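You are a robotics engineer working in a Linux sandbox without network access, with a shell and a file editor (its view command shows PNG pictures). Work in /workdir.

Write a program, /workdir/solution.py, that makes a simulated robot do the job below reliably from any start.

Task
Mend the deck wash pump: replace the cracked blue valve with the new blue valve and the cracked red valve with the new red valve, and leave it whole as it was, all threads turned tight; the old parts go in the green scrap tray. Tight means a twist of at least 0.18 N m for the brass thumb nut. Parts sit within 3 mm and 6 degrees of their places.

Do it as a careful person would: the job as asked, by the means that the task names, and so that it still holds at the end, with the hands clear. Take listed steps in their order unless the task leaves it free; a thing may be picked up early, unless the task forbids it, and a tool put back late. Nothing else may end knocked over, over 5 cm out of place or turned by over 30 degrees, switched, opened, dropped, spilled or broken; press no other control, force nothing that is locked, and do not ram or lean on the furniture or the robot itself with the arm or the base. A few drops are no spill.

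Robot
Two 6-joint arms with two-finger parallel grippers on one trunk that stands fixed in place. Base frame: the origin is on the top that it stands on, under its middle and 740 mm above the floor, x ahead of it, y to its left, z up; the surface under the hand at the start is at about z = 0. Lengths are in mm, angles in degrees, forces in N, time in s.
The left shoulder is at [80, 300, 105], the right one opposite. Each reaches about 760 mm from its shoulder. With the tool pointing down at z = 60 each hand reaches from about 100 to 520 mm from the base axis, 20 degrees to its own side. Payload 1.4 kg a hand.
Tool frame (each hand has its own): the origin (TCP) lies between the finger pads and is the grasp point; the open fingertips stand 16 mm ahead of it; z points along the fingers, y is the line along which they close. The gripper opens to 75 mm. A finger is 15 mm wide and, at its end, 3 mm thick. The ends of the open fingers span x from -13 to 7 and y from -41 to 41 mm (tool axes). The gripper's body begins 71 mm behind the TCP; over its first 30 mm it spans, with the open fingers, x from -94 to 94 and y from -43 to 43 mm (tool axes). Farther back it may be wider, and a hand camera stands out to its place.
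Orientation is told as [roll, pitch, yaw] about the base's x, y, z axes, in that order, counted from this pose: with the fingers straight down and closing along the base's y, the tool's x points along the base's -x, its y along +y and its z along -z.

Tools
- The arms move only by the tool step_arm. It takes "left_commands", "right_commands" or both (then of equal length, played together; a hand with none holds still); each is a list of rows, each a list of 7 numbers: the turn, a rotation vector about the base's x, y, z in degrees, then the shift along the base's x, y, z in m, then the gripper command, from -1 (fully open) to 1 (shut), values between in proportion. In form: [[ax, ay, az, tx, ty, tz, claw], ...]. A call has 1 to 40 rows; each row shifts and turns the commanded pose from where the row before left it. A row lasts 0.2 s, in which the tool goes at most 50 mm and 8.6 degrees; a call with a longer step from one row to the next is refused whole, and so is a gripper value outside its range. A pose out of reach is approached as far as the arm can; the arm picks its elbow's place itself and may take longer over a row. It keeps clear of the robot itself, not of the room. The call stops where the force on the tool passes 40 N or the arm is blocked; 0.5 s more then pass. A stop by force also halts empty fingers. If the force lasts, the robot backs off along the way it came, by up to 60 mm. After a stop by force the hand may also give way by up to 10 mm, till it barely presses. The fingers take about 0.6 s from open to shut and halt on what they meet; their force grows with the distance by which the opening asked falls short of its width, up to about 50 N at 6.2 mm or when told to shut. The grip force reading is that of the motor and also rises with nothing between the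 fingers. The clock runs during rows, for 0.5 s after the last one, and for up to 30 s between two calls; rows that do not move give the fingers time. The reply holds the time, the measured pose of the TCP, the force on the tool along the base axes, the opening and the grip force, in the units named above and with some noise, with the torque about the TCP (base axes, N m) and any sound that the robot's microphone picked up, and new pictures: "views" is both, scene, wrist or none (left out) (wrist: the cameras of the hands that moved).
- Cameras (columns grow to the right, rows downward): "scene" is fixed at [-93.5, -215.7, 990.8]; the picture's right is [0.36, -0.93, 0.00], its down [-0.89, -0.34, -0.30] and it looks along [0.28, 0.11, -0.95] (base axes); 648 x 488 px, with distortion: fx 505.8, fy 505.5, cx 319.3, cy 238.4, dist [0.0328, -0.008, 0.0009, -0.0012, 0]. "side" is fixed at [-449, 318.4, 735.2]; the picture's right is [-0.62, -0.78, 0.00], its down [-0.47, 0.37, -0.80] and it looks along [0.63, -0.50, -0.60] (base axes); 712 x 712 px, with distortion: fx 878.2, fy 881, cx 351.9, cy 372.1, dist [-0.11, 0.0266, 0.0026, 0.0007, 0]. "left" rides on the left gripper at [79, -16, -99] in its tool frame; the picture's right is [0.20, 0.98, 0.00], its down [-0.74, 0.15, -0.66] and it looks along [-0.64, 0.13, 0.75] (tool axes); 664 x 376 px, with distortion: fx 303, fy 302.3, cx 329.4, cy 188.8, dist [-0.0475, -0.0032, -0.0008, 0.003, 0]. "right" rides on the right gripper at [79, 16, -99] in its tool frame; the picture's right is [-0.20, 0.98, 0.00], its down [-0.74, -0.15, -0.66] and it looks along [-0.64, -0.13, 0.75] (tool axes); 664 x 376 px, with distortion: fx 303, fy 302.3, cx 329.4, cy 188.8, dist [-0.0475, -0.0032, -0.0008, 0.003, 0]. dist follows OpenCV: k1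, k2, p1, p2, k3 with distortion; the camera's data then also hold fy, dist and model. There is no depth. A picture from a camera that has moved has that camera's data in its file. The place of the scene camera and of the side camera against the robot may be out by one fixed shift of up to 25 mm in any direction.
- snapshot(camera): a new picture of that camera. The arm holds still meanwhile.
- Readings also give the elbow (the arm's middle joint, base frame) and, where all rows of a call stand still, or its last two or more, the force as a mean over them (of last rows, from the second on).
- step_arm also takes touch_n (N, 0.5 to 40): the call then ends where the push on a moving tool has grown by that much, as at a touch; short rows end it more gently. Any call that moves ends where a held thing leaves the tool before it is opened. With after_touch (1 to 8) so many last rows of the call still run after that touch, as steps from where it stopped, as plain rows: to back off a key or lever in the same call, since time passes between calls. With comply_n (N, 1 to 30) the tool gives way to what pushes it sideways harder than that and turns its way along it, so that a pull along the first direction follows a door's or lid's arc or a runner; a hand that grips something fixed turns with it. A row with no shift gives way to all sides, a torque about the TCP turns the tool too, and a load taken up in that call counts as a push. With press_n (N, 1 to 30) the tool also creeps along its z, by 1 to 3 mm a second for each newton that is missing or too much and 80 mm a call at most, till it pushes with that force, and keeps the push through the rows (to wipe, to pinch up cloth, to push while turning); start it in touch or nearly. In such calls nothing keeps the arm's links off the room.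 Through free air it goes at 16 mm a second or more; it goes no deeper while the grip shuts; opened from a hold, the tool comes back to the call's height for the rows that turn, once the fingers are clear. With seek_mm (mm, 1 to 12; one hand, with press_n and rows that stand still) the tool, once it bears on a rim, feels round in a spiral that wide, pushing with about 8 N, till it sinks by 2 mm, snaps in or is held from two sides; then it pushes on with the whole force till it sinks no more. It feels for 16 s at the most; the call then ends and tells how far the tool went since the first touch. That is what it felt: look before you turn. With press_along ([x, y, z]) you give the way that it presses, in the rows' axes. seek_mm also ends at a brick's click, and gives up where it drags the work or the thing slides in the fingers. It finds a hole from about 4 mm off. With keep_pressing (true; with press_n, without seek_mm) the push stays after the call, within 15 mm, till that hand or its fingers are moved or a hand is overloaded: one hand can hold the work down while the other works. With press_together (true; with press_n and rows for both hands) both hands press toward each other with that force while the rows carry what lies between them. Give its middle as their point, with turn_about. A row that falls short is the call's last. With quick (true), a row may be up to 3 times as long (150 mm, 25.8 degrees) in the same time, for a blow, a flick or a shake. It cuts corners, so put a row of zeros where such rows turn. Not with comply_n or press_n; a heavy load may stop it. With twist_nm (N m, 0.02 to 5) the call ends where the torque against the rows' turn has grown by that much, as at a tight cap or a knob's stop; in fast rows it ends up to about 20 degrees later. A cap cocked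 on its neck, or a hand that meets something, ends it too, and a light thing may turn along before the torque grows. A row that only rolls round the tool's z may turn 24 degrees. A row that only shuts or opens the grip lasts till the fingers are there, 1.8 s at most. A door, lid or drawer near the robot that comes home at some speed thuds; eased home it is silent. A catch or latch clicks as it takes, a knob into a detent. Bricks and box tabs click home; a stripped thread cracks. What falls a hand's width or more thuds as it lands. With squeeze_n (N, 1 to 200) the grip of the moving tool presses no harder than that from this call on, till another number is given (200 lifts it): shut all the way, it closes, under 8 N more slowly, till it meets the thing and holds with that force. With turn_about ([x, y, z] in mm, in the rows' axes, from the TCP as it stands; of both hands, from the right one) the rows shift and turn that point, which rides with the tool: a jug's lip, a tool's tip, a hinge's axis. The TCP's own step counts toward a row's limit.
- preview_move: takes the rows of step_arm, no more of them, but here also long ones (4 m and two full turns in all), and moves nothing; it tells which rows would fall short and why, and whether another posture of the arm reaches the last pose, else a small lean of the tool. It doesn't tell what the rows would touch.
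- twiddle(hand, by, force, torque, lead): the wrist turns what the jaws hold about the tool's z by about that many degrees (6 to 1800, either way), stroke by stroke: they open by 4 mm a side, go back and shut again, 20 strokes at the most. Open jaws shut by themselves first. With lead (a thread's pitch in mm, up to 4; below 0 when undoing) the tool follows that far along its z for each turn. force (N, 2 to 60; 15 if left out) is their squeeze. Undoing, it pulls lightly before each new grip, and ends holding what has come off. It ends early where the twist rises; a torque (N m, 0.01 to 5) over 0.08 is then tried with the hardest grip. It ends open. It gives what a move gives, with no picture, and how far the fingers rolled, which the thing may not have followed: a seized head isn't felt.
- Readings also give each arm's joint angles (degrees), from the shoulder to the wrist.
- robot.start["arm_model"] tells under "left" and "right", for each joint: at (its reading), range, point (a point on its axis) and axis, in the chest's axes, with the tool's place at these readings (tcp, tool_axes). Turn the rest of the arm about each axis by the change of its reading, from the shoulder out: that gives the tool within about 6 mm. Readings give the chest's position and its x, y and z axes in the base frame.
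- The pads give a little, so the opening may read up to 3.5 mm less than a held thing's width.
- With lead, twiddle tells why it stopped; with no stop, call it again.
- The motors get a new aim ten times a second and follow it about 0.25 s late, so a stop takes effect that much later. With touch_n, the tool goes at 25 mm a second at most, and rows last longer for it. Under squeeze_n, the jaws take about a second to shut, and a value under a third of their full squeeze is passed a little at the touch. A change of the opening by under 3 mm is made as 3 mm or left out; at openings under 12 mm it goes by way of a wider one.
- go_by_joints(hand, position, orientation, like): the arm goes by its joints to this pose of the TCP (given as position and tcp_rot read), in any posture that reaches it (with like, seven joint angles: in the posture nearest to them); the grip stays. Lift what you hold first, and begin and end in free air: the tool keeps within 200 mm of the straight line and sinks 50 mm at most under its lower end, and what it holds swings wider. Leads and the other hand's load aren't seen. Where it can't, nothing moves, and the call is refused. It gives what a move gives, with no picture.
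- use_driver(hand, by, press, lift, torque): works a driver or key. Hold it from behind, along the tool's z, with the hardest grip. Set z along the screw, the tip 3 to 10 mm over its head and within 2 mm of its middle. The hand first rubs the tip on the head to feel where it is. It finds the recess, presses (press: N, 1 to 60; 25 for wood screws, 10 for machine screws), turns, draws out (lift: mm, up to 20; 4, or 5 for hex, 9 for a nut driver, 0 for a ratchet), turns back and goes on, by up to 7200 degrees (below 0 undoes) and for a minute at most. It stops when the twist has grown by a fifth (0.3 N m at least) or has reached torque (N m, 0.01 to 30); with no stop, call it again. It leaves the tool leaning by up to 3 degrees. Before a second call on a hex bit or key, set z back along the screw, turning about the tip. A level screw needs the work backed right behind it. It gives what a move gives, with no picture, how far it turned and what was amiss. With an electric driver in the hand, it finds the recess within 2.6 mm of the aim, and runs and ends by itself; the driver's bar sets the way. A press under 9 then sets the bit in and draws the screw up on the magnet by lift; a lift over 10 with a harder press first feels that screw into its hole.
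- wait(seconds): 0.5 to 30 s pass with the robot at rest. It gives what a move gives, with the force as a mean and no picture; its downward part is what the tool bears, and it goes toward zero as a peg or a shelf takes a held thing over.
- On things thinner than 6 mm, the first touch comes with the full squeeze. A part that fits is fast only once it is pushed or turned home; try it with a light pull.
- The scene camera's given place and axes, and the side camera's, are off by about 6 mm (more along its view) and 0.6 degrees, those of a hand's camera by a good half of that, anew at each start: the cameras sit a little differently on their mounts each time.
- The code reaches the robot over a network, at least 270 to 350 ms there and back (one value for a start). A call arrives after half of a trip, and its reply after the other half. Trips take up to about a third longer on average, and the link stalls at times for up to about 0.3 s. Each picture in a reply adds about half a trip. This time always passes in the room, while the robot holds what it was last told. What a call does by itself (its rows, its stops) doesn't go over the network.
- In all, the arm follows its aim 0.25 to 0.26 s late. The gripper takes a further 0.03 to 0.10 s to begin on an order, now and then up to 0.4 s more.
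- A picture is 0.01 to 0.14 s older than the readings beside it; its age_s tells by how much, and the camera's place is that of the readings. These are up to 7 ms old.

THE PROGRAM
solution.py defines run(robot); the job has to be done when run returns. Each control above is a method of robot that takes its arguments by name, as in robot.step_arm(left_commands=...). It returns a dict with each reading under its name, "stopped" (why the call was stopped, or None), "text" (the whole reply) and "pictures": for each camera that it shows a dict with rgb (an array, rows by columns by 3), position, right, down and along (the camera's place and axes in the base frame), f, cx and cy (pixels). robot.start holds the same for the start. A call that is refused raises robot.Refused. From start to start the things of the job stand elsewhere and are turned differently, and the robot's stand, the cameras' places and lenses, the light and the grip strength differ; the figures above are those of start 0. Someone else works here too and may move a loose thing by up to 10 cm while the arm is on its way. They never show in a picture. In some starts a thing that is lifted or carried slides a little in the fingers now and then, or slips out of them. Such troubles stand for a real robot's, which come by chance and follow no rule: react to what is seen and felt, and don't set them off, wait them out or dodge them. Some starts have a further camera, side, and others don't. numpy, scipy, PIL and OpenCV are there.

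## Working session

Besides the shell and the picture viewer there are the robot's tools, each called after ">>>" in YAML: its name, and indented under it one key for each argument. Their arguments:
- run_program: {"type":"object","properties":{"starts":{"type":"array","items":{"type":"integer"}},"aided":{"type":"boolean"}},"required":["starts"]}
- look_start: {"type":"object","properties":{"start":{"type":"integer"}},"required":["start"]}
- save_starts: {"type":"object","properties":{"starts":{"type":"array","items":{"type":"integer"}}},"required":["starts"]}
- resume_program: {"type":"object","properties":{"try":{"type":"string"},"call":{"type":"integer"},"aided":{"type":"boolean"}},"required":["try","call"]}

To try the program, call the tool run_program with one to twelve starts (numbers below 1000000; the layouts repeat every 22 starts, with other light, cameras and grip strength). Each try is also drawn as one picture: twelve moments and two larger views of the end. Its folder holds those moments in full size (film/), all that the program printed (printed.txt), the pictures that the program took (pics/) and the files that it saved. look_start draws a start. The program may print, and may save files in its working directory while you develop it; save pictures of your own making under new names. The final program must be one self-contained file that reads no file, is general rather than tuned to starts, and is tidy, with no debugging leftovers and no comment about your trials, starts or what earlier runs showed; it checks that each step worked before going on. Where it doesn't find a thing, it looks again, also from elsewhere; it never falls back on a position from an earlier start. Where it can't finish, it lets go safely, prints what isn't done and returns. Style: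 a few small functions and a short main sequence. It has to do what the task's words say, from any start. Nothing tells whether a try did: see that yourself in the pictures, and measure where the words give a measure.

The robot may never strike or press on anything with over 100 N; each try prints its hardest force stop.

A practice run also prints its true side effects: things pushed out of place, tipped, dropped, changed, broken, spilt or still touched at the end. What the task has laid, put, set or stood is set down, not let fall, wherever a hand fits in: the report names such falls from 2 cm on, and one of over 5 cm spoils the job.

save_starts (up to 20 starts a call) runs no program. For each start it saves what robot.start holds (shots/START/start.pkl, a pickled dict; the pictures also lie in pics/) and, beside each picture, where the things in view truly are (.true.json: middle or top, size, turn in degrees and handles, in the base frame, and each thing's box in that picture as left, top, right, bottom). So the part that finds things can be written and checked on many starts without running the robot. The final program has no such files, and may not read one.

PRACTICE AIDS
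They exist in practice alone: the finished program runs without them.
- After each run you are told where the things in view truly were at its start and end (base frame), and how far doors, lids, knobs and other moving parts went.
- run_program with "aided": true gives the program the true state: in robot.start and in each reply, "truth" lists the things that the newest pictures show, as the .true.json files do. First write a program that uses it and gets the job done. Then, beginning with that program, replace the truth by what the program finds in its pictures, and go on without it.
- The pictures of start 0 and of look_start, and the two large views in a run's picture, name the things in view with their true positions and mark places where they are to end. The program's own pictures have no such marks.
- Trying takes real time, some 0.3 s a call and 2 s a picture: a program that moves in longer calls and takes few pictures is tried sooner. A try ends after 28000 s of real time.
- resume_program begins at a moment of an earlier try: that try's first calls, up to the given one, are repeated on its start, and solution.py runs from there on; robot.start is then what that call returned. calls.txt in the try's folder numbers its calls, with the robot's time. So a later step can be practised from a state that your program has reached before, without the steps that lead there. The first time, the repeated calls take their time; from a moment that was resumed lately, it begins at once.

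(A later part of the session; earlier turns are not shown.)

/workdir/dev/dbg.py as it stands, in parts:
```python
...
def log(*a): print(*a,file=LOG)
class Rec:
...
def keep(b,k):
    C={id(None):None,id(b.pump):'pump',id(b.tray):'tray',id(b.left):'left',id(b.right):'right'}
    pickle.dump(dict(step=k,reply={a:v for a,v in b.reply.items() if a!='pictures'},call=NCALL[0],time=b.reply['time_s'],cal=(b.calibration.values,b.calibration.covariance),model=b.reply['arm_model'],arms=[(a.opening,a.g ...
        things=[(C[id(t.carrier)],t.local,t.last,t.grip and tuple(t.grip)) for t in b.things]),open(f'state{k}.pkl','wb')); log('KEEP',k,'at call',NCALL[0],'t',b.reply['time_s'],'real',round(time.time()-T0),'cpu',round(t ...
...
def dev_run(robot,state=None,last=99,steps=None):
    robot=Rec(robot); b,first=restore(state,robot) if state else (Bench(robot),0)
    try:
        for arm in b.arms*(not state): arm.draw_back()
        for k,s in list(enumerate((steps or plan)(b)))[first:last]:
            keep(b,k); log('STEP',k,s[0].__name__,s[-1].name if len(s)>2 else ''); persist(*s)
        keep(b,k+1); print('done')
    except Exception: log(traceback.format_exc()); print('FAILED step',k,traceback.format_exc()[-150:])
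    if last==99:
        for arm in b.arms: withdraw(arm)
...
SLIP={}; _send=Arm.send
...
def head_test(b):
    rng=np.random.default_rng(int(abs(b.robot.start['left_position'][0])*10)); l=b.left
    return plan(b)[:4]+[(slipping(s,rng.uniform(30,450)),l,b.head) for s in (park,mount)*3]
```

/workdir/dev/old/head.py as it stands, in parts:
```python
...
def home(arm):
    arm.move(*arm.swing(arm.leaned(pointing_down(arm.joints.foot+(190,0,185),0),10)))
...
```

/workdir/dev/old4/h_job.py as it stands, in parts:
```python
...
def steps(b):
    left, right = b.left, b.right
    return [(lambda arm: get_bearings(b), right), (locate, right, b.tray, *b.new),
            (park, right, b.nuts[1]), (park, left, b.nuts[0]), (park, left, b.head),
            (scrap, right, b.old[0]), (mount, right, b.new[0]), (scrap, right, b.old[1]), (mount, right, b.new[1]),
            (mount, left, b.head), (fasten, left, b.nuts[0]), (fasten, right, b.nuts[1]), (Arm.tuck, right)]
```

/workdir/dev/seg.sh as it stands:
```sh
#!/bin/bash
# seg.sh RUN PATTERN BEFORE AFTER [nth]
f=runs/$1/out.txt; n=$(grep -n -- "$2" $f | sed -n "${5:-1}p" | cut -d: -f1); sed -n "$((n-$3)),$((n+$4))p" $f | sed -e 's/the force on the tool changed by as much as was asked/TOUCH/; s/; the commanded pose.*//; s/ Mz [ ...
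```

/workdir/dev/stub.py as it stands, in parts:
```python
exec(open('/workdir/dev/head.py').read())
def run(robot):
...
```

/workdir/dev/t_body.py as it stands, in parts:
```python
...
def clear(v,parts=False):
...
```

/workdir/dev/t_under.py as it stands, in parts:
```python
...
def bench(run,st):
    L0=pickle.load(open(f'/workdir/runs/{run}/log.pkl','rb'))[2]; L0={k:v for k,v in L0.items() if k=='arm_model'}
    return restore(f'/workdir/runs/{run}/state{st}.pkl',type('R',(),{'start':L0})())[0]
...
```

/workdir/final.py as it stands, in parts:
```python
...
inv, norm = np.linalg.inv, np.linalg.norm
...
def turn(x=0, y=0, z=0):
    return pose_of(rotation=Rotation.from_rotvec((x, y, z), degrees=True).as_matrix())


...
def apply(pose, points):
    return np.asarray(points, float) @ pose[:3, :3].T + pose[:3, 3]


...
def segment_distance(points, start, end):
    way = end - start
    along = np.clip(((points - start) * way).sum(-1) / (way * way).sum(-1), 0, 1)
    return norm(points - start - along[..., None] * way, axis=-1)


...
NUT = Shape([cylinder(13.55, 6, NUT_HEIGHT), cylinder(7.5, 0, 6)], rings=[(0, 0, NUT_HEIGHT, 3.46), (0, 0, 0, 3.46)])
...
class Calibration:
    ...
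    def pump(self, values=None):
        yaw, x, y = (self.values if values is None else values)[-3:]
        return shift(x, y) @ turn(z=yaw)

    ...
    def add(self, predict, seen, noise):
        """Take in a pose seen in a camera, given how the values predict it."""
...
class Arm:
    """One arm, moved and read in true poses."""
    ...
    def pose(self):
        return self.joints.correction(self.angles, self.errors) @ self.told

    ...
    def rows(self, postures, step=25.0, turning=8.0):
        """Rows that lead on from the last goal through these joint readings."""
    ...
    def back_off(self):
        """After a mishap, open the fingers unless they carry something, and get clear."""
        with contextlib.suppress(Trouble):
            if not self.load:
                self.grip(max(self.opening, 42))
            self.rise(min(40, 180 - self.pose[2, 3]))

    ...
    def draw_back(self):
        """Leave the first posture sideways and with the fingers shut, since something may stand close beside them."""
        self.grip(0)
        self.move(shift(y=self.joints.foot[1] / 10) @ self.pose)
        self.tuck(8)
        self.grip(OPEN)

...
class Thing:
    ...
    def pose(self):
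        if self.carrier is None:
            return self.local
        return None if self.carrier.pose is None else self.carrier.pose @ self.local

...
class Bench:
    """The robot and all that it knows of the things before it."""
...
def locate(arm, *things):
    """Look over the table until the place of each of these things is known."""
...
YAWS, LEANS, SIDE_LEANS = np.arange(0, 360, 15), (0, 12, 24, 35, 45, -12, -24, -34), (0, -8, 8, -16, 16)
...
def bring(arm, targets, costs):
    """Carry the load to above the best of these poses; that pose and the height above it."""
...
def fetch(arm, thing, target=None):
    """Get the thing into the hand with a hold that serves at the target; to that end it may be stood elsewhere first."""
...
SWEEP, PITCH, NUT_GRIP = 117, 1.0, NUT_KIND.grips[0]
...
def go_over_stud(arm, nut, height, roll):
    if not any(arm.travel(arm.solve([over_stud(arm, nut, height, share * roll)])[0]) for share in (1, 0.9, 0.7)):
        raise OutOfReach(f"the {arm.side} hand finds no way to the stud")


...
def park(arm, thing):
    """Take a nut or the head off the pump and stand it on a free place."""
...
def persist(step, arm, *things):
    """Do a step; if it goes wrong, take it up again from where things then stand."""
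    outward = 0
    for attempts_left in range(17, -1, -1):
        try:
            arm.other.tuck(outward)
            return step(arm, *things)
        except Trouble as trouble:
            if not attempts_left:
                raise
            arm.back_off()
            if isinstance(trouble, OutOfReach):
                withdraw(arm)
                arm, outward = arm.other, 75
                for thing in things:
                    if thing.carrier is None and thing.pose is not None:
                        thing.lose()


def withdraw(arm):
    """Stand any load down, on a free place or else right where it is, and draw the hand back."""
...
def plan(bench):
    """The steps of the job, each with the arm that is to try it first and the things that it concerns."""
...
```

```bash
cd /workdir; cat dev/stub.py dev/head.py; cat >> dev/dbg.py <<'E'
NEAR={}; _send2=Arm.send; GONE=set()
def send_near(arm,rows,**o):
    t=arm.load
    if t is not None and t.name in NEAR and not o:
        P=arm.pose[:3,3]+np.cumsum([r[3:6] for r in rows],0)*1000; L=apply(inv(arm.bench.pump.pose),P)*(1,1,0)
        hit=np.flatnonzero((segment_distance(L,np.array([-58.,0,0]),np.array([58.,0,0]))<NEAR[t.name])&(P[:,2]>130))
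        if len(hit):
            del NEAR[t.name]; SLIP[t.name]=sum(norm(r[3:6])*1000 for r in rows[:max(hit[0]-2,0)])+1e-6
    return _send2(arm,rows,**o)
Arm.send=send_near
def near_drop(radius):
    armed=[radius]
    def f(arm,thing):
        b=arm.bench
        if id(thing) in GONE: return
        locate(arm,thing)
        if thing.carrier is b.pump and thing.shape is NUT: park(arm,thing)
        if thing.at_home: park(arm,thing)
        fetch(arm,thing,b.pump.pose@thing.home)
        if armed:
            NEAR[thing.name]=armed.pop()
            if thing.shape is NUT: go_over_stud(arm,thing,thing.entry+18,SWEEP)
            else: bring(arm,[b.pump.pose@thing.home@turn(z=y) for y in YAWS],6.0*(YAWS%60>0))
            NEAR.clear(); SLIP.clear()
    f.__name__=f'drop near {radius:.0f}'
    return f
def put_away(arm,thing):
    if id(thing) not in GONE: park(arm,thing)
def near_test(b):
    rng=np.random.default_rng(int(abs(b.robot.start['left_position'][0])*10)); p=plan(b); l,r=b.left,b.right
    def drops(arm,t,n): return [(near_drop(rng.uniform(8,65)),arm,t) for _ in range(n)]+[(put_away,arm,t)]
    return p[:3]+drops(r,b.nuts[1],5)+p[3:4]+drops(l,b.nuts[0],3)+p[4:6]+drops(r,b.new[0],3)+drops(r,b.new[1],2)
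def soft_run(robot,steps):
    robot=Rec(robot); b=Bench(robot)
    for arm in b.arms: arm.draw_back()
    for k,s in enumerate(steps(b)):
        keep(b,k); log('STEP',k,s[0].__name__,s[-1].name if len(s)>2 else '')
        try: persist(*s)
        except Exception:
            log(traceback.format_exc()); print('FAILED step',k,traceback.format_exc()[-80:]); GONE.add(id(s[-1]))
            if 'drop' not in s[0].__name__ and s[0] is not put_away: break
            s[1].back_off()
    for arm in b.arms: withdraw(arm)
E
cat > solution.py <<'E'
exec(open('/workdir/dev/head.py').read().replace("range(17, -1, -1)","range(8, -1, -1)"))
def run(robot): soft_run(robot,near_test)
E
python - <<'E'
print(open('/workdir/dev/head.py').read())
E
```

```text
exec(open('/workdir/dev/head.py').read())
def run(robot):
    dev_run(robot)
for f in('a_geo','b_model','c_view','d_find','e_cal','f_arm','g_bench','h_job','dbg'): exec(compile(open(f'/workdir/dev/{f}.py').read(),f,'exec'))
for f in('a_geo','b_model','c_view','d_find','e_cal','f_arm','g_bench','h_job','dbg'): exec(compile(open(f'/workdir/dev/{f}.py').read(),f,'exec'))
```

```bash
cd /workdir; cat > solution.py <<'E'
for f in('a_geo','b_model','c_view','d_find','e_cal','f_arm','g_bench','h_job','dbg'): exec(compile(open(f'/workdir/dev/{f}.py').read().replace("range(17, -1, -1)","range(8, -1, -1)"),f,'exec'))
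def run(robot): soft_run(robot,near_test)
E
cp solution.py dev/stub_near.py
```

```text
(no output)
```

>>> run_program:
  starts: [168,169,170,171]
  aided: true

```text
start 168: the program ran to its end; ended at 1803 s after 788 calls; force stops 0; side effects: pump nut1 was dropped, not set down; pump nut0 was dropped, not set down; picture: runs/040_start168/film.png
truly, at the start (base frame, mm): deck wash pump middle [147.0, -15.0, 65.0], turned -74.0 degrees; new blue valve middle [81.0, -139.0, 13.0], turned -86.0 degrees; new red valve middle [108.0, -183.0, 13.0], turned -91.0 degrees; black pump head middle [149.0, -14.0, 120.0], turned -74.0 degrees; brass thumb nut middle [133.0, 42.0, 130.0], turned -74.0 degrees; brass thumb nut middle [165.0, -70.0, 130.0], turned -74.0 degrees; green scrap tray top [243.0, -200.0, 4.0], turned 89.0 degrees; green scrap tray middle [243.0, -200.0, 13.0], turned -91.0 degrees; pump leaflet middle [439.0, -100.0, 133.0], turned -93.0 degrees; brown plug middle [342.0, -523.0, 7.0], turned 0.0 degrees; purple plug middle [256.0, -523.0, 7.0], turned 0.0 degrees; orange plug middle [299.0, -547.0, 7.0], turned 0.0 degrees; grey plug middle [213.0, -547.0, 7.0], turned 0.0 degrees
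truly, at the end (base frame, mm): deck wash pump middle [147.0, -15.0, 65.0], turned -76.0 degrees; new blue valve middle [85.0, -179.0, 12.0], turned -171.0 degrees; new red valve middle [275.0, -338.0, 13.0], turned 75.0 degrees; black pump head middle [241.0, 336.0, 20.0], turned -30.0 degrees; brass thumb nut middle [139.0, 65.0, 13.0], turned -174.0 degrees; brass thumb nut middle [291.0, 227.0, 8.0], turned 142.0 degrees; cracked blue valve middle [249.0, -179.0, 17.0], turned -180.0 degrees; cracked red valve middle [154.0, -36.0, 103.0], turned -76.0 degrees; green scrap tray top [243.0, -200.0, 4.0], turned 89.0 degrees; green scrap tray middle [243.0, -200.0, 13.0], turned -91.0 degrees; purple plug middle [256.0, -523.0, 7.0], turned 0.0 degrees; pump leaflet middle [439.0, -100.0, 133.0], turned -93.0 degrees; grey plug middle [213.0, -547.0, 7.0], turned 0.0 degrees; brown plug middle [342.0, -523.0, 7.0], turned 0.0 degrees; orange plug middle [299.0, -547.0, 7.0], turned 0.0 degrees
FAILED step 3 "h_job", line 73, in pick
<run_path>.Trouble: the thumb nut is not where it was

FAILED step 16 ach
<run_path>.OutOfReach: the left hand finds no way in for the new blue valve

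start 169: the program ran to its end; ended at 2264 s after 1082 calls; force stops 0; side effects: pump nut0 was dropped, not set down; pump nut1 was dropped, not set down; picture: runs/040_start169/film.png
truly, at the start (base frame, mm): deck wash pump middle [153.0, -18.0, 65.0], turned -88.0 degrees; new blue valve middle [117.0, -250.0, 13.0], turned -93.0 degrees; new red valve middle [27.0, -167.0, 13.0], turned -63.0 degrees; black pump head middle [155.0, -18.0, 120.0], turned -88.0 degrees; brass thumb nut middle [154.0, 40.0, 130.0], turned -88.0 degrees; brass thumb nut middle [157.0, -76.0, 130.0], turned -88.0 degrees; green scrap tray top [221.0, -180.0, 4.0], turned 124.0 degrees; green scrap tray middle [221.0, -180.0, 13.0], turned -56.0 degrees; brown plug middle [342.0, -523.0, 7.0], turned 0.0 degrees; purple plug middle [256.0, -523.0, 7.0], turned 0.0 degrees; orange plug middle [299.0, -547.0, 7.0], turned 0.0 degrees; pump leaflet middle [494.0, -12.0, 133.0], turned -107.0 degrees; grey plug middle [213.0, -547.0, 7.0], turned 0.0 degrees
truly, at the end (base frame, mm): deck wash pump middle [152.0, -18.0, 65.0], turned -89.0 degrees; new blue valve middle [301.0, -297.0, 13.0], turned -115.0 degrees; new red valve middle [383.0, -298.0, 13.0], turned -103.0 degrees; black pump head middle [252.0, 148.0, 20.0], turned -44.0 degrees; brass thumb nut middle [301.0, 300.0, 8.0], turned 144.0 degrees; brass thumb nut middle [264.0, -196.0, 17.0], turned 79.0 degrees; cracked blue valve middle [220.0, -174.0, 17.0], turned -135.0 degrees; cracked red valve middle [156.0, -41.0, 103.0], turned -89.0 degrees; green scrap tray top [234.0, -193.0, 4.0], turned 114.0 degrees; green scrap tray middle [234.0, -193.0, 13.0], turned -66.0 degrees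; purple plug middle [256.0, -523.0, 7.0], turned 0.0 degrees; grey plug middle [213.0, -547.0, 7.0], turned 0.0 degrees; brown plug middle [342.0, -523.0, 7.0], turned 0.0 degrees; orange plug middle [299.0, -547.0, 7.0], turned 0.0 degrees; pump leaflet middle [498.0, -13.0, 133.0], turned -106.0 degrees
FAILED step 4 approach
<run_path>.OutOfReach: the left hand finds no way in for the thumb nut

start 170: the program ran to its end; ended at 2542 s after 1215 calls; force stops 0; side effects: none; picture: runs/040_start170/film.png
truly, at the start (base frame, mm): deck wash pump middle [173.0, -3.0, 65.0], turned -71.0 degrees; new blue valve middle [-22.0, -182.0, 13.0], turned -124.0 degrees; new red valve middle [68.0, -149.0, 13.0], turned -94.0 degrees; black pump head middle [175.0, -3.0, 120.0], turned -71.0 degrees; brass thumb nut middle [157.0, 52.0, 130.0], turned -71.0 degrees; brass thumb nut middle [194.0, -58.0, 130.0], turned -71.0 degrees; green scrap tray top [206.0, -212.0, 4.0], turned 96.0 degrees; pump leaflet middle [482.0, -110.0, 133.0], turned -87.0 degrees; green scrap tray middle [206.0, -212.0, 13.0], turned -84.0 degrees; brown plug middle [342.0, -523.0, 7.0], turned 0.0 degrees; purple plug middle [256.0, -523.0, 7.0], turned 0.0 degrees; orange plug middle [299.0, -547.0, 7.0], turned 0.0 degrees; grey plug middle [213.0, -547.0, 7.0], turned 0.0 degrees
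truly, at the end (base frame, mm): deck wash pump middle [172.0, -3.0, 65.0], turned -71.0 degrees; new blue valve middle [302.0, -307.0, 13.0], turned 125.0 degrees; new red valve middle [51.0, -29.0, 10.0], turned 22.0 degrees; black pump head middle [263.0, 159.0, 20.0], turned -30.0 degrees; brass thumb nut middle [221.0, -73.0, 9.0], turned 59.0 degrees; cracked blue valve middle [202.0, -188.0, 17.0], turned -89.0 degrees; cracked red valve middle [182.0, -24.0, 103.0], turned -71.0 degrees; green scrap tray top [206.0, -212.0, 4.0], turned 96.0 degrees; green scrap tray middle [206.0, -212.0, 13.0], turned -84.0 degrees; purple plug middle [256.0, -523.0, 7.0], turned 0.0 degrees; grey plug middle [213.0, -547.0, 7.0], turned 0.0 degrees; brown plug middle [342.0, -523.0, 7.0], turned 0.0 degrees; orange plug middle [299.0, -547.0, 7.0], turned 0.0 degrees; pump leaflet middle [483.0, -109.0, 133.0], turned -87.0 degrees
FAILED step 4 ch", line 283, in look_at
<run_path>.Trouble: the thumb nut is not where it was

FAILED step 10 "h_job", line 73, in pick
<run_path>.Trouble: the thumb nut is not where it was

FAILED step 20 oach
<run_path>.OutOfReach: the left hand finds no way in for the new red valve

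start 171: the program ran to its end; ended at 2717 s after 1106 calls; force stops 0; side effects: pump nut0 was dropped, not set down; pump nut1 was dropped, not set down; picture: runs/040_start171/film.png
truly, at the start (base frame, mm): deck wash pump middle [140.0, -38.0, 65.0], turned -107.0 degrees; new blue valve middle [-70.0, -85.0, 13.0], turned -118.0 degrees; new red valve middle [30.0, -135.0, 13.0], turned -92.0 degrees; black pump head middle [142.0, -38.0, 120.0], turned -107.0 degrees; brass thumb nut middle [159.0, 17.0, 130.0], turned -107.0 degrees; brass thumb nut middle [126.0, -94.0, 130.0], turned -107.0 degrees; green scrap tray top [204.0, -217.0, 4.0], turned 84.0 degrees; green scrap tray middle [204.0, -217.0, 13.0], turned -96.0 degrees; pump leaflet middle [447.0, 47.0, 133.0], turned -111.0 degrees
truly, at the end (base frame, mm): deck wash pump middle [138.0, -37.0, 65.0], turned -105.0 degrees; new blue valve middle [66.0, -68.0, 10.0], turned 169.0 degrees; new red valve middle [251.0, 149.0, 13.0], turned -45.0 degrees; black pump head middle [331.0, -343.0, 20.0], turned 178.0 degrees; brass thumb nut middle [156.0, 53.0, 8.0], turned 65.0 degrees; brass thumb nut middle [189.0, -17.0, 17.0], turned 18.0 degrees; cracked blue valve middle [212.0, -195.0, 17.0], turned -180.0 degrees; cracked red valve middle [135.0, -60.0, 103.0], turned -105.0 degrees; green scrap tray top [204.0, -217.0, 4.0], turned 84.0 degrees; green scrap tray middle [204.0, -217.0, 13.0], turned -96.0 degrees; purple plug middle [206.0, -523.0, 7.0], turned 0.0 degrees; brown plug middle [292.0, -523.0, 7.0], turned 0.0 degrees; orange plug middle [249.0, -547.0, 7.0], turned 0.0 degrees; pump leaflet middle [447.0, 47.0, 133.0], turned -111.0 degrees
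FAILED step 7 ch", line 283, in look_at
<run_path>.Trouble: the thumb nut is not where it was

FAILED step 11 ch", line 283, in look_at
<run_path>.Trouble: the thumb nut is not where it was

FAILED step 16 ch
<run_path>.OutOfReach: the right hand finds no way in for the new blue valve
```

```bash
cd /workdir; cat solution.py; for s in 168 169 170 171; do echo == $s; grep -E '^(STEP|TROUBLE|DROP at|Traceback)' runs/040_start$s/out.txt | sed -e 's/TROUBLE the //' -e 's/ hand finds no way in.*/ noway/' -e 's/.*has left the fingers//' -e 's/.*is not where it was/notwhere/' -e 's/.*nowhere to be seen/unseen/' -e 's/Traceback.*/FAIL/' -e 's/DROP at.*/D/' | tr '\n' ',' | sed 's/STEP/\n/g' | grep -E 'drop|put_away' | cut -c1-220; done
```

```text
for f in('a_geo','b_model','c_view','d_find','e_cal','f_arm','g_bench','h_job','dbg'): exec(compile(open(f'/workdir/dev/{f}.py').read().replace("range(17, -1, -1)","range(8, -1, -1)"),f,'exec'))
def run(robot): soft_run(robot,near_test)
== 168
 3 drop near 9 thumb nut,D,,notwhere,notwhere,notwhere,notwhere,notwhere,thumb nut is not between the fingers,TROUBLE there is no room for this grasp on the thumb nut,notwhere,FAIL,
 4 drop near 12 thumb nut,
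 5 drop near 55 thumb nut,
 6 drop near 24 thumb nut,
 7 drop near 63 thumb nut,
 8 put_away thumb nut,
 10 drop near 44 thumb nut,D,,
 11 drop near 8 thumb nut,D,,notwhere,
 12 drop near 59 thumb nut,D,,
 13 put_away thumb nut,
 16 drop near 9 new blue valve,D,,right noway,left noway,right noway,left noway,right noway,left noway,right noway,left noway,FAIL,
 17 drop near 31 new blue valve,
 18 drop near 45 new blue valve,
 19 put_away new blue valve,
 20 drop near 15 new red valve,D,,
 21 drop near 58 new red valve,D,,notwhere,notwhere,
 22 put_away new red valve,
== 169
 3 drop near 58 thumb nut,D,,
 4 drop near 46 thumb nut,D,,right noway,left noway,right noway,left noway,right noway,left noway,right noway,left noway,FAIL,
 5 drop near 38 thumb nut,
 6 drop near 61 thumb nut,
 7 drop near 31 thumb nut,
 8 put_away thumb nut,
 10 drop near 24 thumb nut,D,,
 11 drop near 28 thumb nut,D,,,notwhere,fingers missed the thumb nut,fingers missed the thumb nut,
 12 drop near 24 thumb nut,D,,
 13 put_away thumb nut,
 16 drop near 62 new blue valve,TROUBLE there is no room for this grasp on the new blue valve,D,,
 17 drop near 47 new blue valve,D,,TROUBLE there is no room for this grasp on the new blue valve,new blue valve will not stand up,
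 18 drop near 10 new blue valve,D,,
 19 put_away new blue valve,
 20 drop near 28 new red valve,D,,
 21 drop near 46 new red valve,D,,
 22 put_away new red valve,
== 170
 3 drop near 61 thumb nut,notwhere,notwhere,notwhere,D,,notwhere,
 4 drop near 25 thumb nut,TROUBLE stopped in row 16 (right hand): the held thing left the tool; the commanded pose is now the measured one,notwhere,notwhere,notwhere,notwhere,unseen,left noway,notwhere,notwhere,FAIL,
 5 drop near 48 thumb nut,
 6 drop near 24 thumb nut,
 7 drop near 14 thumb nut,
 8 put_away thumb nut,
 10 drop near 20 thumb nut,D,,notwhere,notwhere,notwhere,notwhere,,notwhere,notwhere,notwhere,FAIL,
 11 drop near 21 thumb nut,
 12 drop near 15 thumb nut,
 13 put_away thumb nut,
 16 drop near 17 new blue valve,D,,notwhere,notwhere,fingers do not feel the new blue valve where it seems to be,
 17 drop near 45 new blue valve,D,,fingers do not feel the new blue valve where it seems to be,notwhere,
 18 drop near 8 new blue valve,D,,
 19 put_away new blue valve,
 20 drop near 58 new red valve,D,,right noway,left noway,right noway,left noway,right noway,left noway,right noway,left noway,FAIL,
 21 drop near 17 new red valve,
 22 put_away new red valve,
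== 171
 3 drop near 12 thumb nut,D,,notwhere,right noway,
 4 drop near 39 thumb nut,right noway,D,,
 5 drop near 59 thumb nut,right noway,D,,
 6 drop near 36 thumb nut,right noway,D,,
 7 drop near 31 thumb nut,right noway,D,,left noway,notwhere,notwhere,notwhere,notwhere,notwhere,notwhere,FAIL,
 8 put_away thumb nut,
 10 drop near 54 thumb nut,D,,
 11 drop near 22 thumb nut,D,,left noway,notwhere,notwhere,notwhere,notwhere,right noway,left noway,notwhere,FAIL,
 12 drop near 27 thumb nut,
 13 put_away thumb nut,
 16 drop near 42 new blue valve,notwhere,notwhere,notwhere,D,,right noway,left noway,right noway,left noway,right noway,FAIL,
 17 drop near 26 new blue valve,
 18 drop near 63 new blue valve,
 19 put_away new blue valve,
 20 drop near 38 new red valve,D,,notwhere,notwhere,right noway,notwhere,notwhere,
 21 drop near 36 new red valve,right noway,D,,
 22 put_away new red valve,right noway,
```

```bash
cd /workdir; cat dev/brief.sh; cat > dev/stepbrief.sh <<'E'
# run step [lines]
bash /workdir/dev/brief.sh $1 | awk -v s="STEP $2 " 'index($0,"STEP ")==1{on=(index($0,s)==1)} on' | grep -v -E '^(  File|Traceback|    )' | cut -c1-${W:-130} | head -${3:-30}
E
bash dev/stepbrief.sh 040_start168 3 34; echo; bash dev/stepbrief.sh 040_start170 4 26; echo;  bash dev/stepbrief.sh 040_start170 10 34
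```

```text
#!/bin/bash
# brief.sh RUN : best fit per picture and the program's own notes
python - "$1" <<'PY'
import sys,re
best=None
def flush():
    global best
    if best: print(best[1])
    best=None
for l in open(f'/workdir/runs/{sys.argv[1]}/out.txt'):
    l=l.rstrip()
    m=re.match(r'\[(d\d+) #(\d+)\] (.*?) ([\d.]+) (\d+) col ([\d.]+) t(\d+) d \[.*?\](.*)',l)
    if m:
        s=float(m[4])*float(m[5])**2*float(m[6])
        if best and best[2]!=m[2]: flush()
        if float(m[6])>.4 and (not best or s>best[0]): best=(s,f'{m[1]} #{m[2]} {m[3][-5:]} {m[4]} {m[5]} t{m[7]}{m[8]}'[:105],m[2])
    elif not l.startswith(('  #','[d','KEEP','line up','in hand')): flush(); print(l[:105])
flush()
PY
STEP 3 drop near 9 thumb nut
d029 #98 b nut 0.52 30 t0 true [294.0, -82.0, 8.0] y3 t0 err [-1.4  2.  -6.4]
d030 #101 b nut 0.50 37 t0 true [294.0, -82.0, 8.0] y3 t0 err [-3.1  1.9 -5.8]
level True 2.2854781848184818 [-0.09  0.2  -0.05  0.71  0.26  1.71]
d031 #106 b nut 0.42 34 t0 true [294.0, -82.0, 8.0] y3 t0 err [-5.   1.8 -3.7]
grasp miss [-0.01 -0.1  -0.16  0.35 -0.6  -0.73] lean [-0. -0.] lift 105
DROPPED thumb nut [289.59 -79.65 116.68]
DROP at [165.05 -69.91 183.21]
TROUBLE the thumb nut has left the fingers
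d037 #118 b nut 0.45 25 t180 true [188.0, -102.0, 8.0] y-87 t180 err [ 3.8  1.8 -0.7]
TROUBLE the thumb nut is not where it was
d048 #132 b nut 0.44 25 t180 true [188.0, -102.0, 8.0] y-87 t180 err [ 3.   2.3 -0.8]
TROUBLE the thumb nut is not where it was
d059 #144 b nut 0.38 21 t180 true [188.0, -102.0, 8.0] y-87 t180 err [ 3.   3.  -0.7]
d064 #151 b nut 0.58 39 t180 true [188.0, -102.0, 8.0] y-87 t180 err [-1.   1.3 -3.6]
d068 #155 b nut 0.30 21 t90 true [188.0, -102.0, 8.0] y-87 t180 err [2.7 3.1 5.2]
TROUBLE the thumb nut is not where it was
TROUBLE the thumb nut is not where it was
d076 #170 b nut 0.42 24 t180 true [188.0, -102.0, 8.0] y-87 t180 err [ 3.3  2.8 -0.5]
TROUBLE the thumb nut is not where it was
d087 #182 b nut 0.47 27 t180 true [188.0, -102.0, 8.0] y-87 t180 err [ 3.4  2.1 -0.5]
d092 #187 b nut 0.23 22 t180 true [188.0, -102.0, 8.0] y-87 t180 err [-2.  -0.6  1.3]
d097 #190 b nut 0.23 21 t180 true [188.0, -102.0, 8.0] y-87 t180 err [-3.2 -0.9 -0.1]
level True 6.7075965708497876 [-0.08  0.23  0.2  -1.79  0.18 -2.03]
TROUBLE the thumb nut is not between the fingers
d103 #206 b nut 0.58 42 t180 true [188.0, -102.0, 8.0] y-87 t180 err [-2.1  3.  -1.2]
TROUBLE there is no room for this grasp on the thumb nut
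d108 #213 b nut 0.60 40 t180 true [188.0, -102.0, 8.0] y-87 t180 err [-0.8  1.4 -2.6]
d113 #216 b nut 0.43 43 t180 true [188.0, -102.0, 8.0] y-87 t180 err [-2.3  2.6 -1.5]
level True 6.654818182914209 [-0.59  0.76 -0.14  3.17  0.63 -1.5 ]
d114 #222 b nut 0.23 12 t0 true [188.0, -102.0, 8.0] y-87 t180 err [-2.7  4.9  1.4]
grasp miss [ 0.26 -0.03 -0.02  0.1  -0.07 -1.01] lean [-24.  -0.] lift 135
d117 #226 b nut 0.39 22 t0 true [186.0, -101.0, 140.0] y-83 t180 err [ 0.7  3.1 -5.7]
d120 #230 b nut 0.35 20 t0 true [285.0, -81.0, 37.0] y96 t178 err [-4.2  2.1 -6.5]

STEP 4 drop near 25 thumb nut
DROPPED thumb nut [308.52 -76.08 117.51]
TROUBLE stopped in row 16 (right hand): the held thing left the tool; the commanded pose is now the measu
d192 #324 b nut 0.54 16 t45 true [221.0, -73.0, 9.0] y59 t13 err [ 3.6 -6.9  1.9]
TROUBLE the thumb nut is not where it was
d200 #339 b nut 0.65 24 t45 true [221.0, -73.0, 9.0] y59 t13 err [2.4 2.7 0.8]
TROUBLE the thumb nut is not where it was
d209 #352 b nut 0.65 26 t45 true [221.0, -73.0, 9.0] y59 t13 err [1.  2.1 0.7]
d215 #357 b nut 0.51 34 t0 true [221.0, -73.0, 9.0] y59 t13 err [-2.5 -0.1 -6.4]
TROUBLE the thumb nut is not where it was
TROUBLE the thumb nut is not where it was
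TROUBLE the thumb nut is nowhere to be seen
d226 #379 b nut 0.52 14 t45 true [221.0, -73.0, 9.0] y59 t13 err [2.  1.7 1.3]
TROUBLE the left hand finds no way in for the thumb nut
d238 #389 b nut 0.64 23 t45 true [221.0, -73.0, 9.0] y59 t13 err [0.7 2.3 0.6]
TROUBLE the thumb nut is not where it was
d247 #402 b nut 0.61 25 t45 true [221.0, -73.0, 9.0] y59 t13 err [0.8 2.1 0.4]
TROUBLE the thumb nut is not where it was
<run_path>.Trouble: the thumb nut is not where it was


STEP 10 drop near 20 thumb nut
d262 #459 b nut 0.59 35 t0 true [220.0, 139.0, 8.0] y51 t0 err [-1.   2.9  0.3]
d263 #462 b nut 0.49 36 t0 true [220.0, 139.0, 8.0] y51 t0 err [-1.2  2.3 -0.8]
level True 1.4621747429938878 [ 0.04 -0.15  0.18  0.37 -0.74  2.54]
d264 #467 b nut 0.41 33 t0 true [220.0, 139.0, 8.0] y51 t0 err [-2.2  2.3  0.4]
grasp miss [-0.15  0.15  0.18  0.37  0.44 -0.08] lean [-0. -0.] lift 105
DROPPED thumb nut [218.41 142.8  121.54]
DROP at [158.21  67.39 170.14]
TROUBLE the thumb nut has left the fingers
d276 #480 b nut 0.38 19 t180 true [188.0, 63.0, 17.0] y-26 t180 err [ 2.9  3.  -0.6]
TROUBLE the thumb nut is not where it was
d291 #493 b nut 0.36 18 t180 true [188.0, 63.0, 17.0] y-26 t180 err [ 1.6  2.2 -0.6]
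TROUBLE the thumb nut is not where it was
d308 #505 b nut 0.39 20 t150 true [188.0, 63.0, 17.0] y-26 t180 err [2.1 8.5 4.4]
d313 #511 b nut 0.56 54 t180 true [188.0, 63.0, 17.0] y-26 t180 err [-3.3  1.2 -2.9]
TROUBLE the thumb nut is not where it was
TROUBLE the thumb nut is not where it was
d328 #526 b nut 0.38 19 t180 true [188.0, 63.0, 17.0] y-26 t180 err [ 1.7  1.7 -0.7]
d332 #531 b nut 0.38 30 t0 true [188.0, 63.0, 17.0] y-26 t180 err [-0.3  5.5 -4.6]
d348 #534 b nut 0.39 37 t180 true [188.0, 63.0, 17.0] y-26 t180 err [0.3 7.2 1.9]
level True -6.257587377745235 [-0.06 -1.14 -0.15  4.66 -1.36  9.75]
d357 #539 b nut 0.36 30 t180 true [188.0, 63.0, 17.0] y-26 t180 err [-4.  -3.5 -2.5]
grasp miss [ 0.18  0.71 -0.24  3.97 -1.99 -4.01] lean [45. -6.] lift 30
TROUBLE the thumb nut has left the fingers
d373 #553 b nut 0.37 19 t150 true [186.0, 61.0, 17.0] y-31 t180 err [2.1 8.5 4.1]
TROUBLE the thumb nut is not where it was
d388 #569 b nut 0.37 19 t180 true [186.0, 61.0, 17.0] y-31 t180 err [ 3.   3.3 -0.3]
TROUBLE the thumb nut is not where it was
d405 #581 b nut 0.38 19 t150 true [186.0, 61.0, 17.0] y-31 t180 err [1.5 8.6 4.1]
d410 #588 b nut 0.52 50 t180 true [186.0, 61.0, 17.0] y-31 t180 err [-3.1  1.1 -2.5]
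TROUBLE the thumb nut is not where it was
<run_path>.Trouble: the thumb nut is not where it was
```

```bash
cd /workdir; W=150 bash dev/seg.sh 040_start168 'is not where it was' 14 0 | cut -c1-150; echo; W=150 bash dev/seg.sh 040_start168 'is not where it was' 10 0 3 | cut -c1-150; python dev/crop.py 2>&1 | tail -1; cat dev/crop.py dev/mont.py
```

```text
[d034 #118] thumb nut 0.47 18 col 0.79 t0 d [ 0.97 -0.39 -1.06] true [188.0, -102.0, 8.0] y-87 t180 err [ 6.2  0.5 -1.4]
[d035 #118] thumb nut 0.44 17 col 0.83 t45 d [ 8.37  6.28 -0.42] true [188.0, -102.0, 8.0] y-87 t180 err [7.5 1.8 2.3]
[d036 #118] thumb nut 0.31 12 col 0.74 t90 d [-1.42 -1.43  0.24] true [188.0, -102.0, 8.0] y-87 t180 err [ 3.9 -0.6  5.7]
[d037 #118] thumb nut 0.45 25 col 0.83 t180 d [-1.45  0.86 -0.38] true [188.0, -102.0, 8.0] y-87 t180 err [ 3.8  1.8 -0.7]
  #119 step r 1  t256.9 p[275.3, -109.6, 204.5] F[-0.8, 0.4, -0.8] w46.0 
  #121 step r 10  t264.2 p[200.7, -107.5, 155.3] F[0.4, 0.3, 1.5] w46.0 
  #122 step r 10 {'touch_n': 10} t269.2 p[203.0, -106.8, 55.4] F[0.5, 0.8, -0.1] w46.0 
  #123 step r 2 {'touch_n': 10} t270.5 p[203.0, -105.1, 55.3] F[0.3, 0.1, -0.4] w46.0 
  #124 step r 2 {'touch_n': 10} t271.7 p[202.0, -105.5, 55.1] F[1.3, -0.4, 0.1] w46.0 
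[d038 #125] thumb nut 0.00 0 col 0.00 t0 d [0. 0. 0.] true [133.0, 41.0, 130.0] y-75 t0 err [  31.1 -104.7    5.3]
[d039 #125] thumb nut 0.17 13 col 0.26 t0 d [ 5.61 -0.27  4.81] true [188.0, -102.0, 8.0] y-87 t180 err [3.1 2.5 4.5]
[d040 #125] thumb nut 0.19 17 col 0.29 t45 d [11.77  0.07 -1.41] true [188.0, -102.0, 8.0] y-87 t180 err [0.3 6.8 1.3]
[d041 #125] thumb nut 0.19 15 col 0.27 t90 d [19.12  5.34 -4.66] true [188.0, -102.0, 8.0] y-87 t180 err [1.9 5.3 0.8]
[d042 #125] thumb nut 0.22 18 col 0.32 t180 d [-3.   1.5 -2.4] true [188.0, -102.0, 8.0] y-87 t180 err [-5.5  4.2 -2.8]
TROUBLE the thumb nut is not where it was

[d062 #151] thumb nut 0.41 19 col 0.65 t45 d [11.82 -0.08 -1.14] true [188.0, -102.0, 8.0] y-87 t180 err [1.2 1.9 1.6]
[d063 #151] thumb nut 0.22 10 col 0.61 t90 d [ 3.39 -5.96 -0.07] true [188.0, -102.0, 8.0] y-87 t180 err [-1.4 -0.5  5.4]
[d064 #151] thumb nut 0.58 39 col 0.70 t180 d [-0.13  2.53 -3.22] true [188.0, -102.0, 8.0] y-87 t180 err [-1.   1.3 -3.6]
  #153 step r 8 {'touch_n': 10} t340.5 p[186.3, -106.7, 40.8] F[0.1, -1.6, 0.2] w46.0 
  #154 step r 2 {'touch_n': 10} t341.7 p[187.3, -107.0, 39.6] F[-0.6, -0.1, 1.0] w46.0 
[d065 #155] thumb nut 0.08 5 col 0.00 t0 d [ 1.39 -1.63  0.  ] true [133.0, 41.0, 130.0] y-75 t0 err [  32.5 -106.4    5.4]
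[d066 #155] thumb nut 0.26 17 col 0.38 t0 d [-3.64  6.04 -2.76] true [188.0, -102.0, 8.0] y-87 t180 err [-2.5  3.4 -3.1]
[d067 #155] thumb nut 0.27 18 col 0.38 t45 d [-1.84  0.74 -2.14] true [188.0, -102.0, 8.0] y-87 t180 err [-3.2  2.7  0.6]
[d068 #155] thumb nut 0.30 21 col 0.43 t90 d [16.23  2.79 -0.25] true [188.0, -102.0, 8.0] y-87 t180 err [2.7 3.1 5.2]
[d069 #155] thumb nut 0.38 38 col 0.38 t180 d [-3.36  5.27 -1.12] true [188.0, -102.0, 8.0] y-87 t180 err [-2.2  2.7 -1.5]
TROUBLE the thumb nut is not where it was
IndexError: list index out of range
import sys,cv2,numpy as np
# crop.py cols size zoom file... : crops round the green overlay
cols,size,zoom=int(sys.argv[1]),int(sys.argv[2]),float(sys.argv[3]); out=[]
for f in sys.argv[4:]:
    im=cv2.imread(f); g=(im[...,1].astype(int)-np.maximum(im[...,0],im[...,2])>90); v,u=np.nonzero(g)
    c=(np.median(u),np.median(v)) if len(u) else (im.shape[1]/2,im.shape[0]/2)
    t=cv2.resize(cv2.getRectSubPix(im,(size,size),c),None,fx=zoom,fy=zoom,interpolation=cv2.INTER_CUBIC); cv2.putText(t,f.split('/')[1][4:]+' '+f[-8:-4],(2,12),0,.45,(0,255,255)); out.append(t)
out+=[out[0]*0]*(-len(out)%cols); cv2.imwrite('/workdir/view/m.png',np.vstack([np.hstack(out[i:i+cols]) for i in range(0,len(out),cols)]))
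import sys
from PIL import Image, ImageDraw
def mont(out,files,cols=2,scale=1.0):
    ims=[Image.open(f).convert('RGB') for f in files]
    ims=[i.resize((int(i.width*scale),int(i.height*scale)),Image.LANCZOS) for i in ims]
    w=max(i.width for i in ims);h=max(i.height for i in ims)
    W=Image.new('RGB',(w*cols,h*((len(ims)+cols-1)//cols)))
    for k,i in enumerate(ims):
        ImageDraw.Draw(i).text((3,3),files[k].split('/')[-1],fill=(0,255,0))
        W.paste(i,((k%cols)*w,(k//cols)*h))
    W.save(out)
if __name__=='__main__':
    mont('/workdir/view/m.png',sys.argv[3:],int(sys.argv[1]),float(sys.argv[2]))
```

```bash
cd /workdir; grep -n -B1 'is not where it was' runs/040_start17[01]/out.txt | grep '\[d' | sed -e 's/runs.040_start//' -e 's/.out.txt-[0-9]*-/ /' | cut -c1-130; python dev/crop.py 4 300 1 runs/040_start168/dbg/d0{37,42,64,69}.jpg
```

```text
170 [d038 #107] thumb nut 0.11 11 col 0.39 t180 d [-2.87 -0.45  2.04] true [384.0, -225.0, 15.0] y-59 t137 err [-11.5 -15.5  -5.3]
170 [d045 #115] thumb nut 0.36 25 col 0.83 t150 d [ 1.49  4.6  -0.66] true [384.0, -225.0, 15.0] y-59 t137 err [ 2.   1.3 -2.3]
170 [d090 #172] thumb nut 0.19 21 col 0.72 t180 d [5.26 3.78 0.86] true [300.0, -316.0, 8.0] y-174 t180 err [-10.1 -11.4   0.5]
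170 [d095 #180] thumb nut 0.48 42 col 0.87 t180 d [ 2.35 -0.82 -1.74] true [300.0, -316.0, 8.0] y-174 t180 err [-2.2 -4.8 -2.1]
170 [d144 #246] thumb nut 0.26 28 col 0.86 t180 d [-0.51  0.25  4.81] true [301.0, -316.0, 8.0] y-117 t0 err [ 0.8 -3.8  4.5]
170 [d173 #292] thumb nut 0.31 24 col 0.89 t180 d [2.43 2.37 1.32] true [311.0, -76.0, 8.0] y23 t0 err [-1.9  3.2  1. ]
170 [d196 #331] thumb nut 0.00 0 col 0.00 t0 d [0. 0. 0.] true [221.0, -73.0, 9.0] y59 t13 err [ 4.1 -7.9 -1.6]
170 [d205 #344] thumb nut 0.03 2 col 0.00 t0 d [ 2.22  1.45 -0.  ] true [157.0, 52.0, 130.0] y-71 t0 err [  39.  -107.8    5.3]
170 [d220 #357] thumb nut 0.25 24 col 0.90 t150 d [-0.52 -4.44 -2.6 ] true [221.0, -73.0, 9.0] y59 t13 err [-4.1 -1.6  1.8]
170 [d222 #364] thumb nut 0.00 0 col 0.00 t0 d [0. 0. 0.] true [221.0, -73.0, 9.0] y59 t13 err [-2.5 -0.1 -6.4]
170 [d243 #395] thumb nut 0.06 5 col 0.00 t0 d [-2.26 -1.23  0.  ] true [157.0, 52.0, 130.0] y-71 t0 err [  34.5 -110.5    5.4]
170 [d252 #407] thumb nut 0.05 5 col 0.00 t0 d [ 1.35  0.01 -0.  ] true [157.0, 52.0, 130.0] y-71 t0 err [  38.1 -109.3    5.3]
170 [d279 #486] thumb nut 0.09 6 col 0.00 t0 d [-0.03 -1.34 -0.  ] true [188.0, 63.0, 17.0] y-26 t180 err [-29.3 -10.4 118.3]
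170 [d294 #498] thumb nut 0.07 7 col 0.00 t0 d [-0.79 -1.36 -0.  ] true [188.0, 63.0, 17.0] y-26 t180 err [-30.  -10.4 118.3]
170 [d315 #511] thumb nut 0.30 29 col 0.89 t150 d [ 0.76 -5.1  -2.6 ] true [188.0, 63.0, 17.0] y-26 t180 err [-3.2 -0.9  2.4]
170 [d316 #519] thumb nut 0.02 2 col 0.00 t0 d [-0.06 -1.33 -0.  ] true [188.0, 63.0, 17.0] y-26 t180 err [-29.3 -10.4 118.3]
170 [d374 #559] thumb nut 0.06 7 col 0.00 t0 d [-1.41 -1.24  0.  ] true [186.0, 61.0, 17.0] y-31 t180 err [-28.7  -8.3 118.4]
170 [d391 #574] thumb nut 0.06 5 col 0.00 t0 d [ 1.2  -1.88 -0.  ] true [186.0, 61.0, 17.0] y-31 t180 err [-26.   -8.9 118.3]
170 [d412 #588] thumb nut 0.28 27 col 0.88 t150 d [ 0.8  -5.09 -2.4 ] true [186.0, 61.0, 17.0] y-31 t180 err [-3.1 -1.1  2.6]
170 [d457 #690] new blue valve 0.15 13 col 0.72 t180 d [-4.99 -4.14 -0.68] true [25.0, -102.0, 10.0] y141 t110 err [10.2 13.6  1. 
170 [d462 #698] new blue valve 0.30 14 col 0.79 t180 d [ 4.21  1.48 -1.17] true [25.0, -102.0, 10.0] y141 t110 err [4.3 8.  0.5]
170 [d628 #883] new blue valve 0.18 13 col 0.69 t180 d [-2.03  0.63 -3.35] true [300.0, -338.0, 13.0] y110 t0 err [-10.2  -2.1  -4
171 [d053 #139] thumb nut 0.28 23 col 0.47 t180 d [-1.8   0.72 -1.62] true [211.0, -120.0, 8.0] y106 t180 err [-0.2 -5.3 -2. ]
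171 [d204 #401] thumb nut 0.00 0 col 0.00 t0 d [0. 0. 0.] true [159.0, 17.0, 130.0] y-107 t0 err [ -31.6 -109.2    5.3]
171 [d213 #413] thumb nut 0.00 0 col 0.00 t0 d [0. 0. 0.] true [158.0, 17.0, 130.0] y-106 t0 err [ -30.6 -109.2    5.3]
171 [d222 #427] thumb nut 0.00 0 col 0.00 t0 d [0. 0. 0.] true [158.0, 17.0, 130.0] y-106 t0 err [ -30.6 -109.2    5.3]
171 [d231 #441] thumb nut 0.00 0 col 0.00 t0 d [0. 0. 0.] true [158.0, 17.0, 130.0] y-106 t0 err [ -30.6 -109.2    5.3]
171 [d240 #453] thumb nut 0.00 0 col 0.00 t0 d [0. 0. 0.] true [157.0, 18.0, 130.0] y-106 t0 err [ -29.6 -110.2    5.3]
171 [d249 #465] thumb nut 0.00 0 col 0.00 t0 d [0. 0. 0.] true [157.0, 18.0, 130.0] y-106 t0 err [ -29.6 -110.2    5.3]
171 [d309 #583] thumb nut 0.01 0 col 0.00 t0 d [0.64 1.14 0.  ] true [190.0, -19.0, 17.0] y17 t180 err [-29.6  39.5 118.4]
171 [d322 #595] thumb nut 0.04 3 col 0.00 t0 d [-1.53 -1.32 -0.  ] true [190.0, -19.0, 17.0] y17 t180 err [-31.8  37.1 118.3]
171 [d335 #607] thumb nut 0.01 1 col 0.00 t0 d [-2.43 -0.87 -0.  ] true [189.0, -18.0, 17.0] y17 t180 err [-31.7  36.5 118.3]
171 [d348 #619] thumb nut 0.04 3 col 0.00 t0 d [-0.39 -0.94 -0.  ] true [189.0, -18.0, 17.0] y17 t180 err [-29.6  36.5 118.3]
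171 [d385 #651] thumb nut 0.04 4 col 0.00 t0 d [ 0.07 -0.58 -0.  ] true [189.0, -17.0, 17.0] y18 t180 err [-29.2  35.8 118.3]
171 [d416 #724] new blue valve 0.41 25 col 0.72 t180 d [ 3.01 -2.22 -4.45] true [-75.0, -33.0, 13.0] y-119 t0 err [-0.4  2.5 -5.8]
171 [d421 #732] new blue valve 0.88 20 col 0.93 t180 d [ 1.36 -1.24 -0.75] true [-75.0, -33.0, 13.0] y-119 t0 err [-2.7  2.7 -2. ]
171 [d426 #740] new blue valve 0.52 23 col 0.92 t180 d [-0.2   0.42 -3.76] true [-75.0, -33.0, 13.0] y-119 t0 err [-2.6  3.2 -5.1]
171 [d528 #859] new red valve 0.15 6 col 0.37 t180 d [-4.94  4.44  2.56] true [26.0, 76.0, 12.0] y95 t90 err [  73.4 -131.9  102.3
171 [d533 #868] new red valve 0.14 7 col 0.62 t180 d [ 1.94 -0.39 -0.09] true [26.0, 76.0, 12.0] y95 t90 err [-2.9 -1.9 -0.4]
171 [d605 #950] new red valve 0.13 10 col 0.68 t180 d [ 2.19 -3.55 -6.15] true [264.0, 135.0, 10.0] y77 t110 err [-4.9 12.3 -4.5]
171 [d642 #995] new red valve 0.22 13 col 0.85 t180 d [-1.97 -0.58 -1.68] true [254.0, 166.0, 13.0] y-87 t0 err [-7.7  0.9 -3. ]
```

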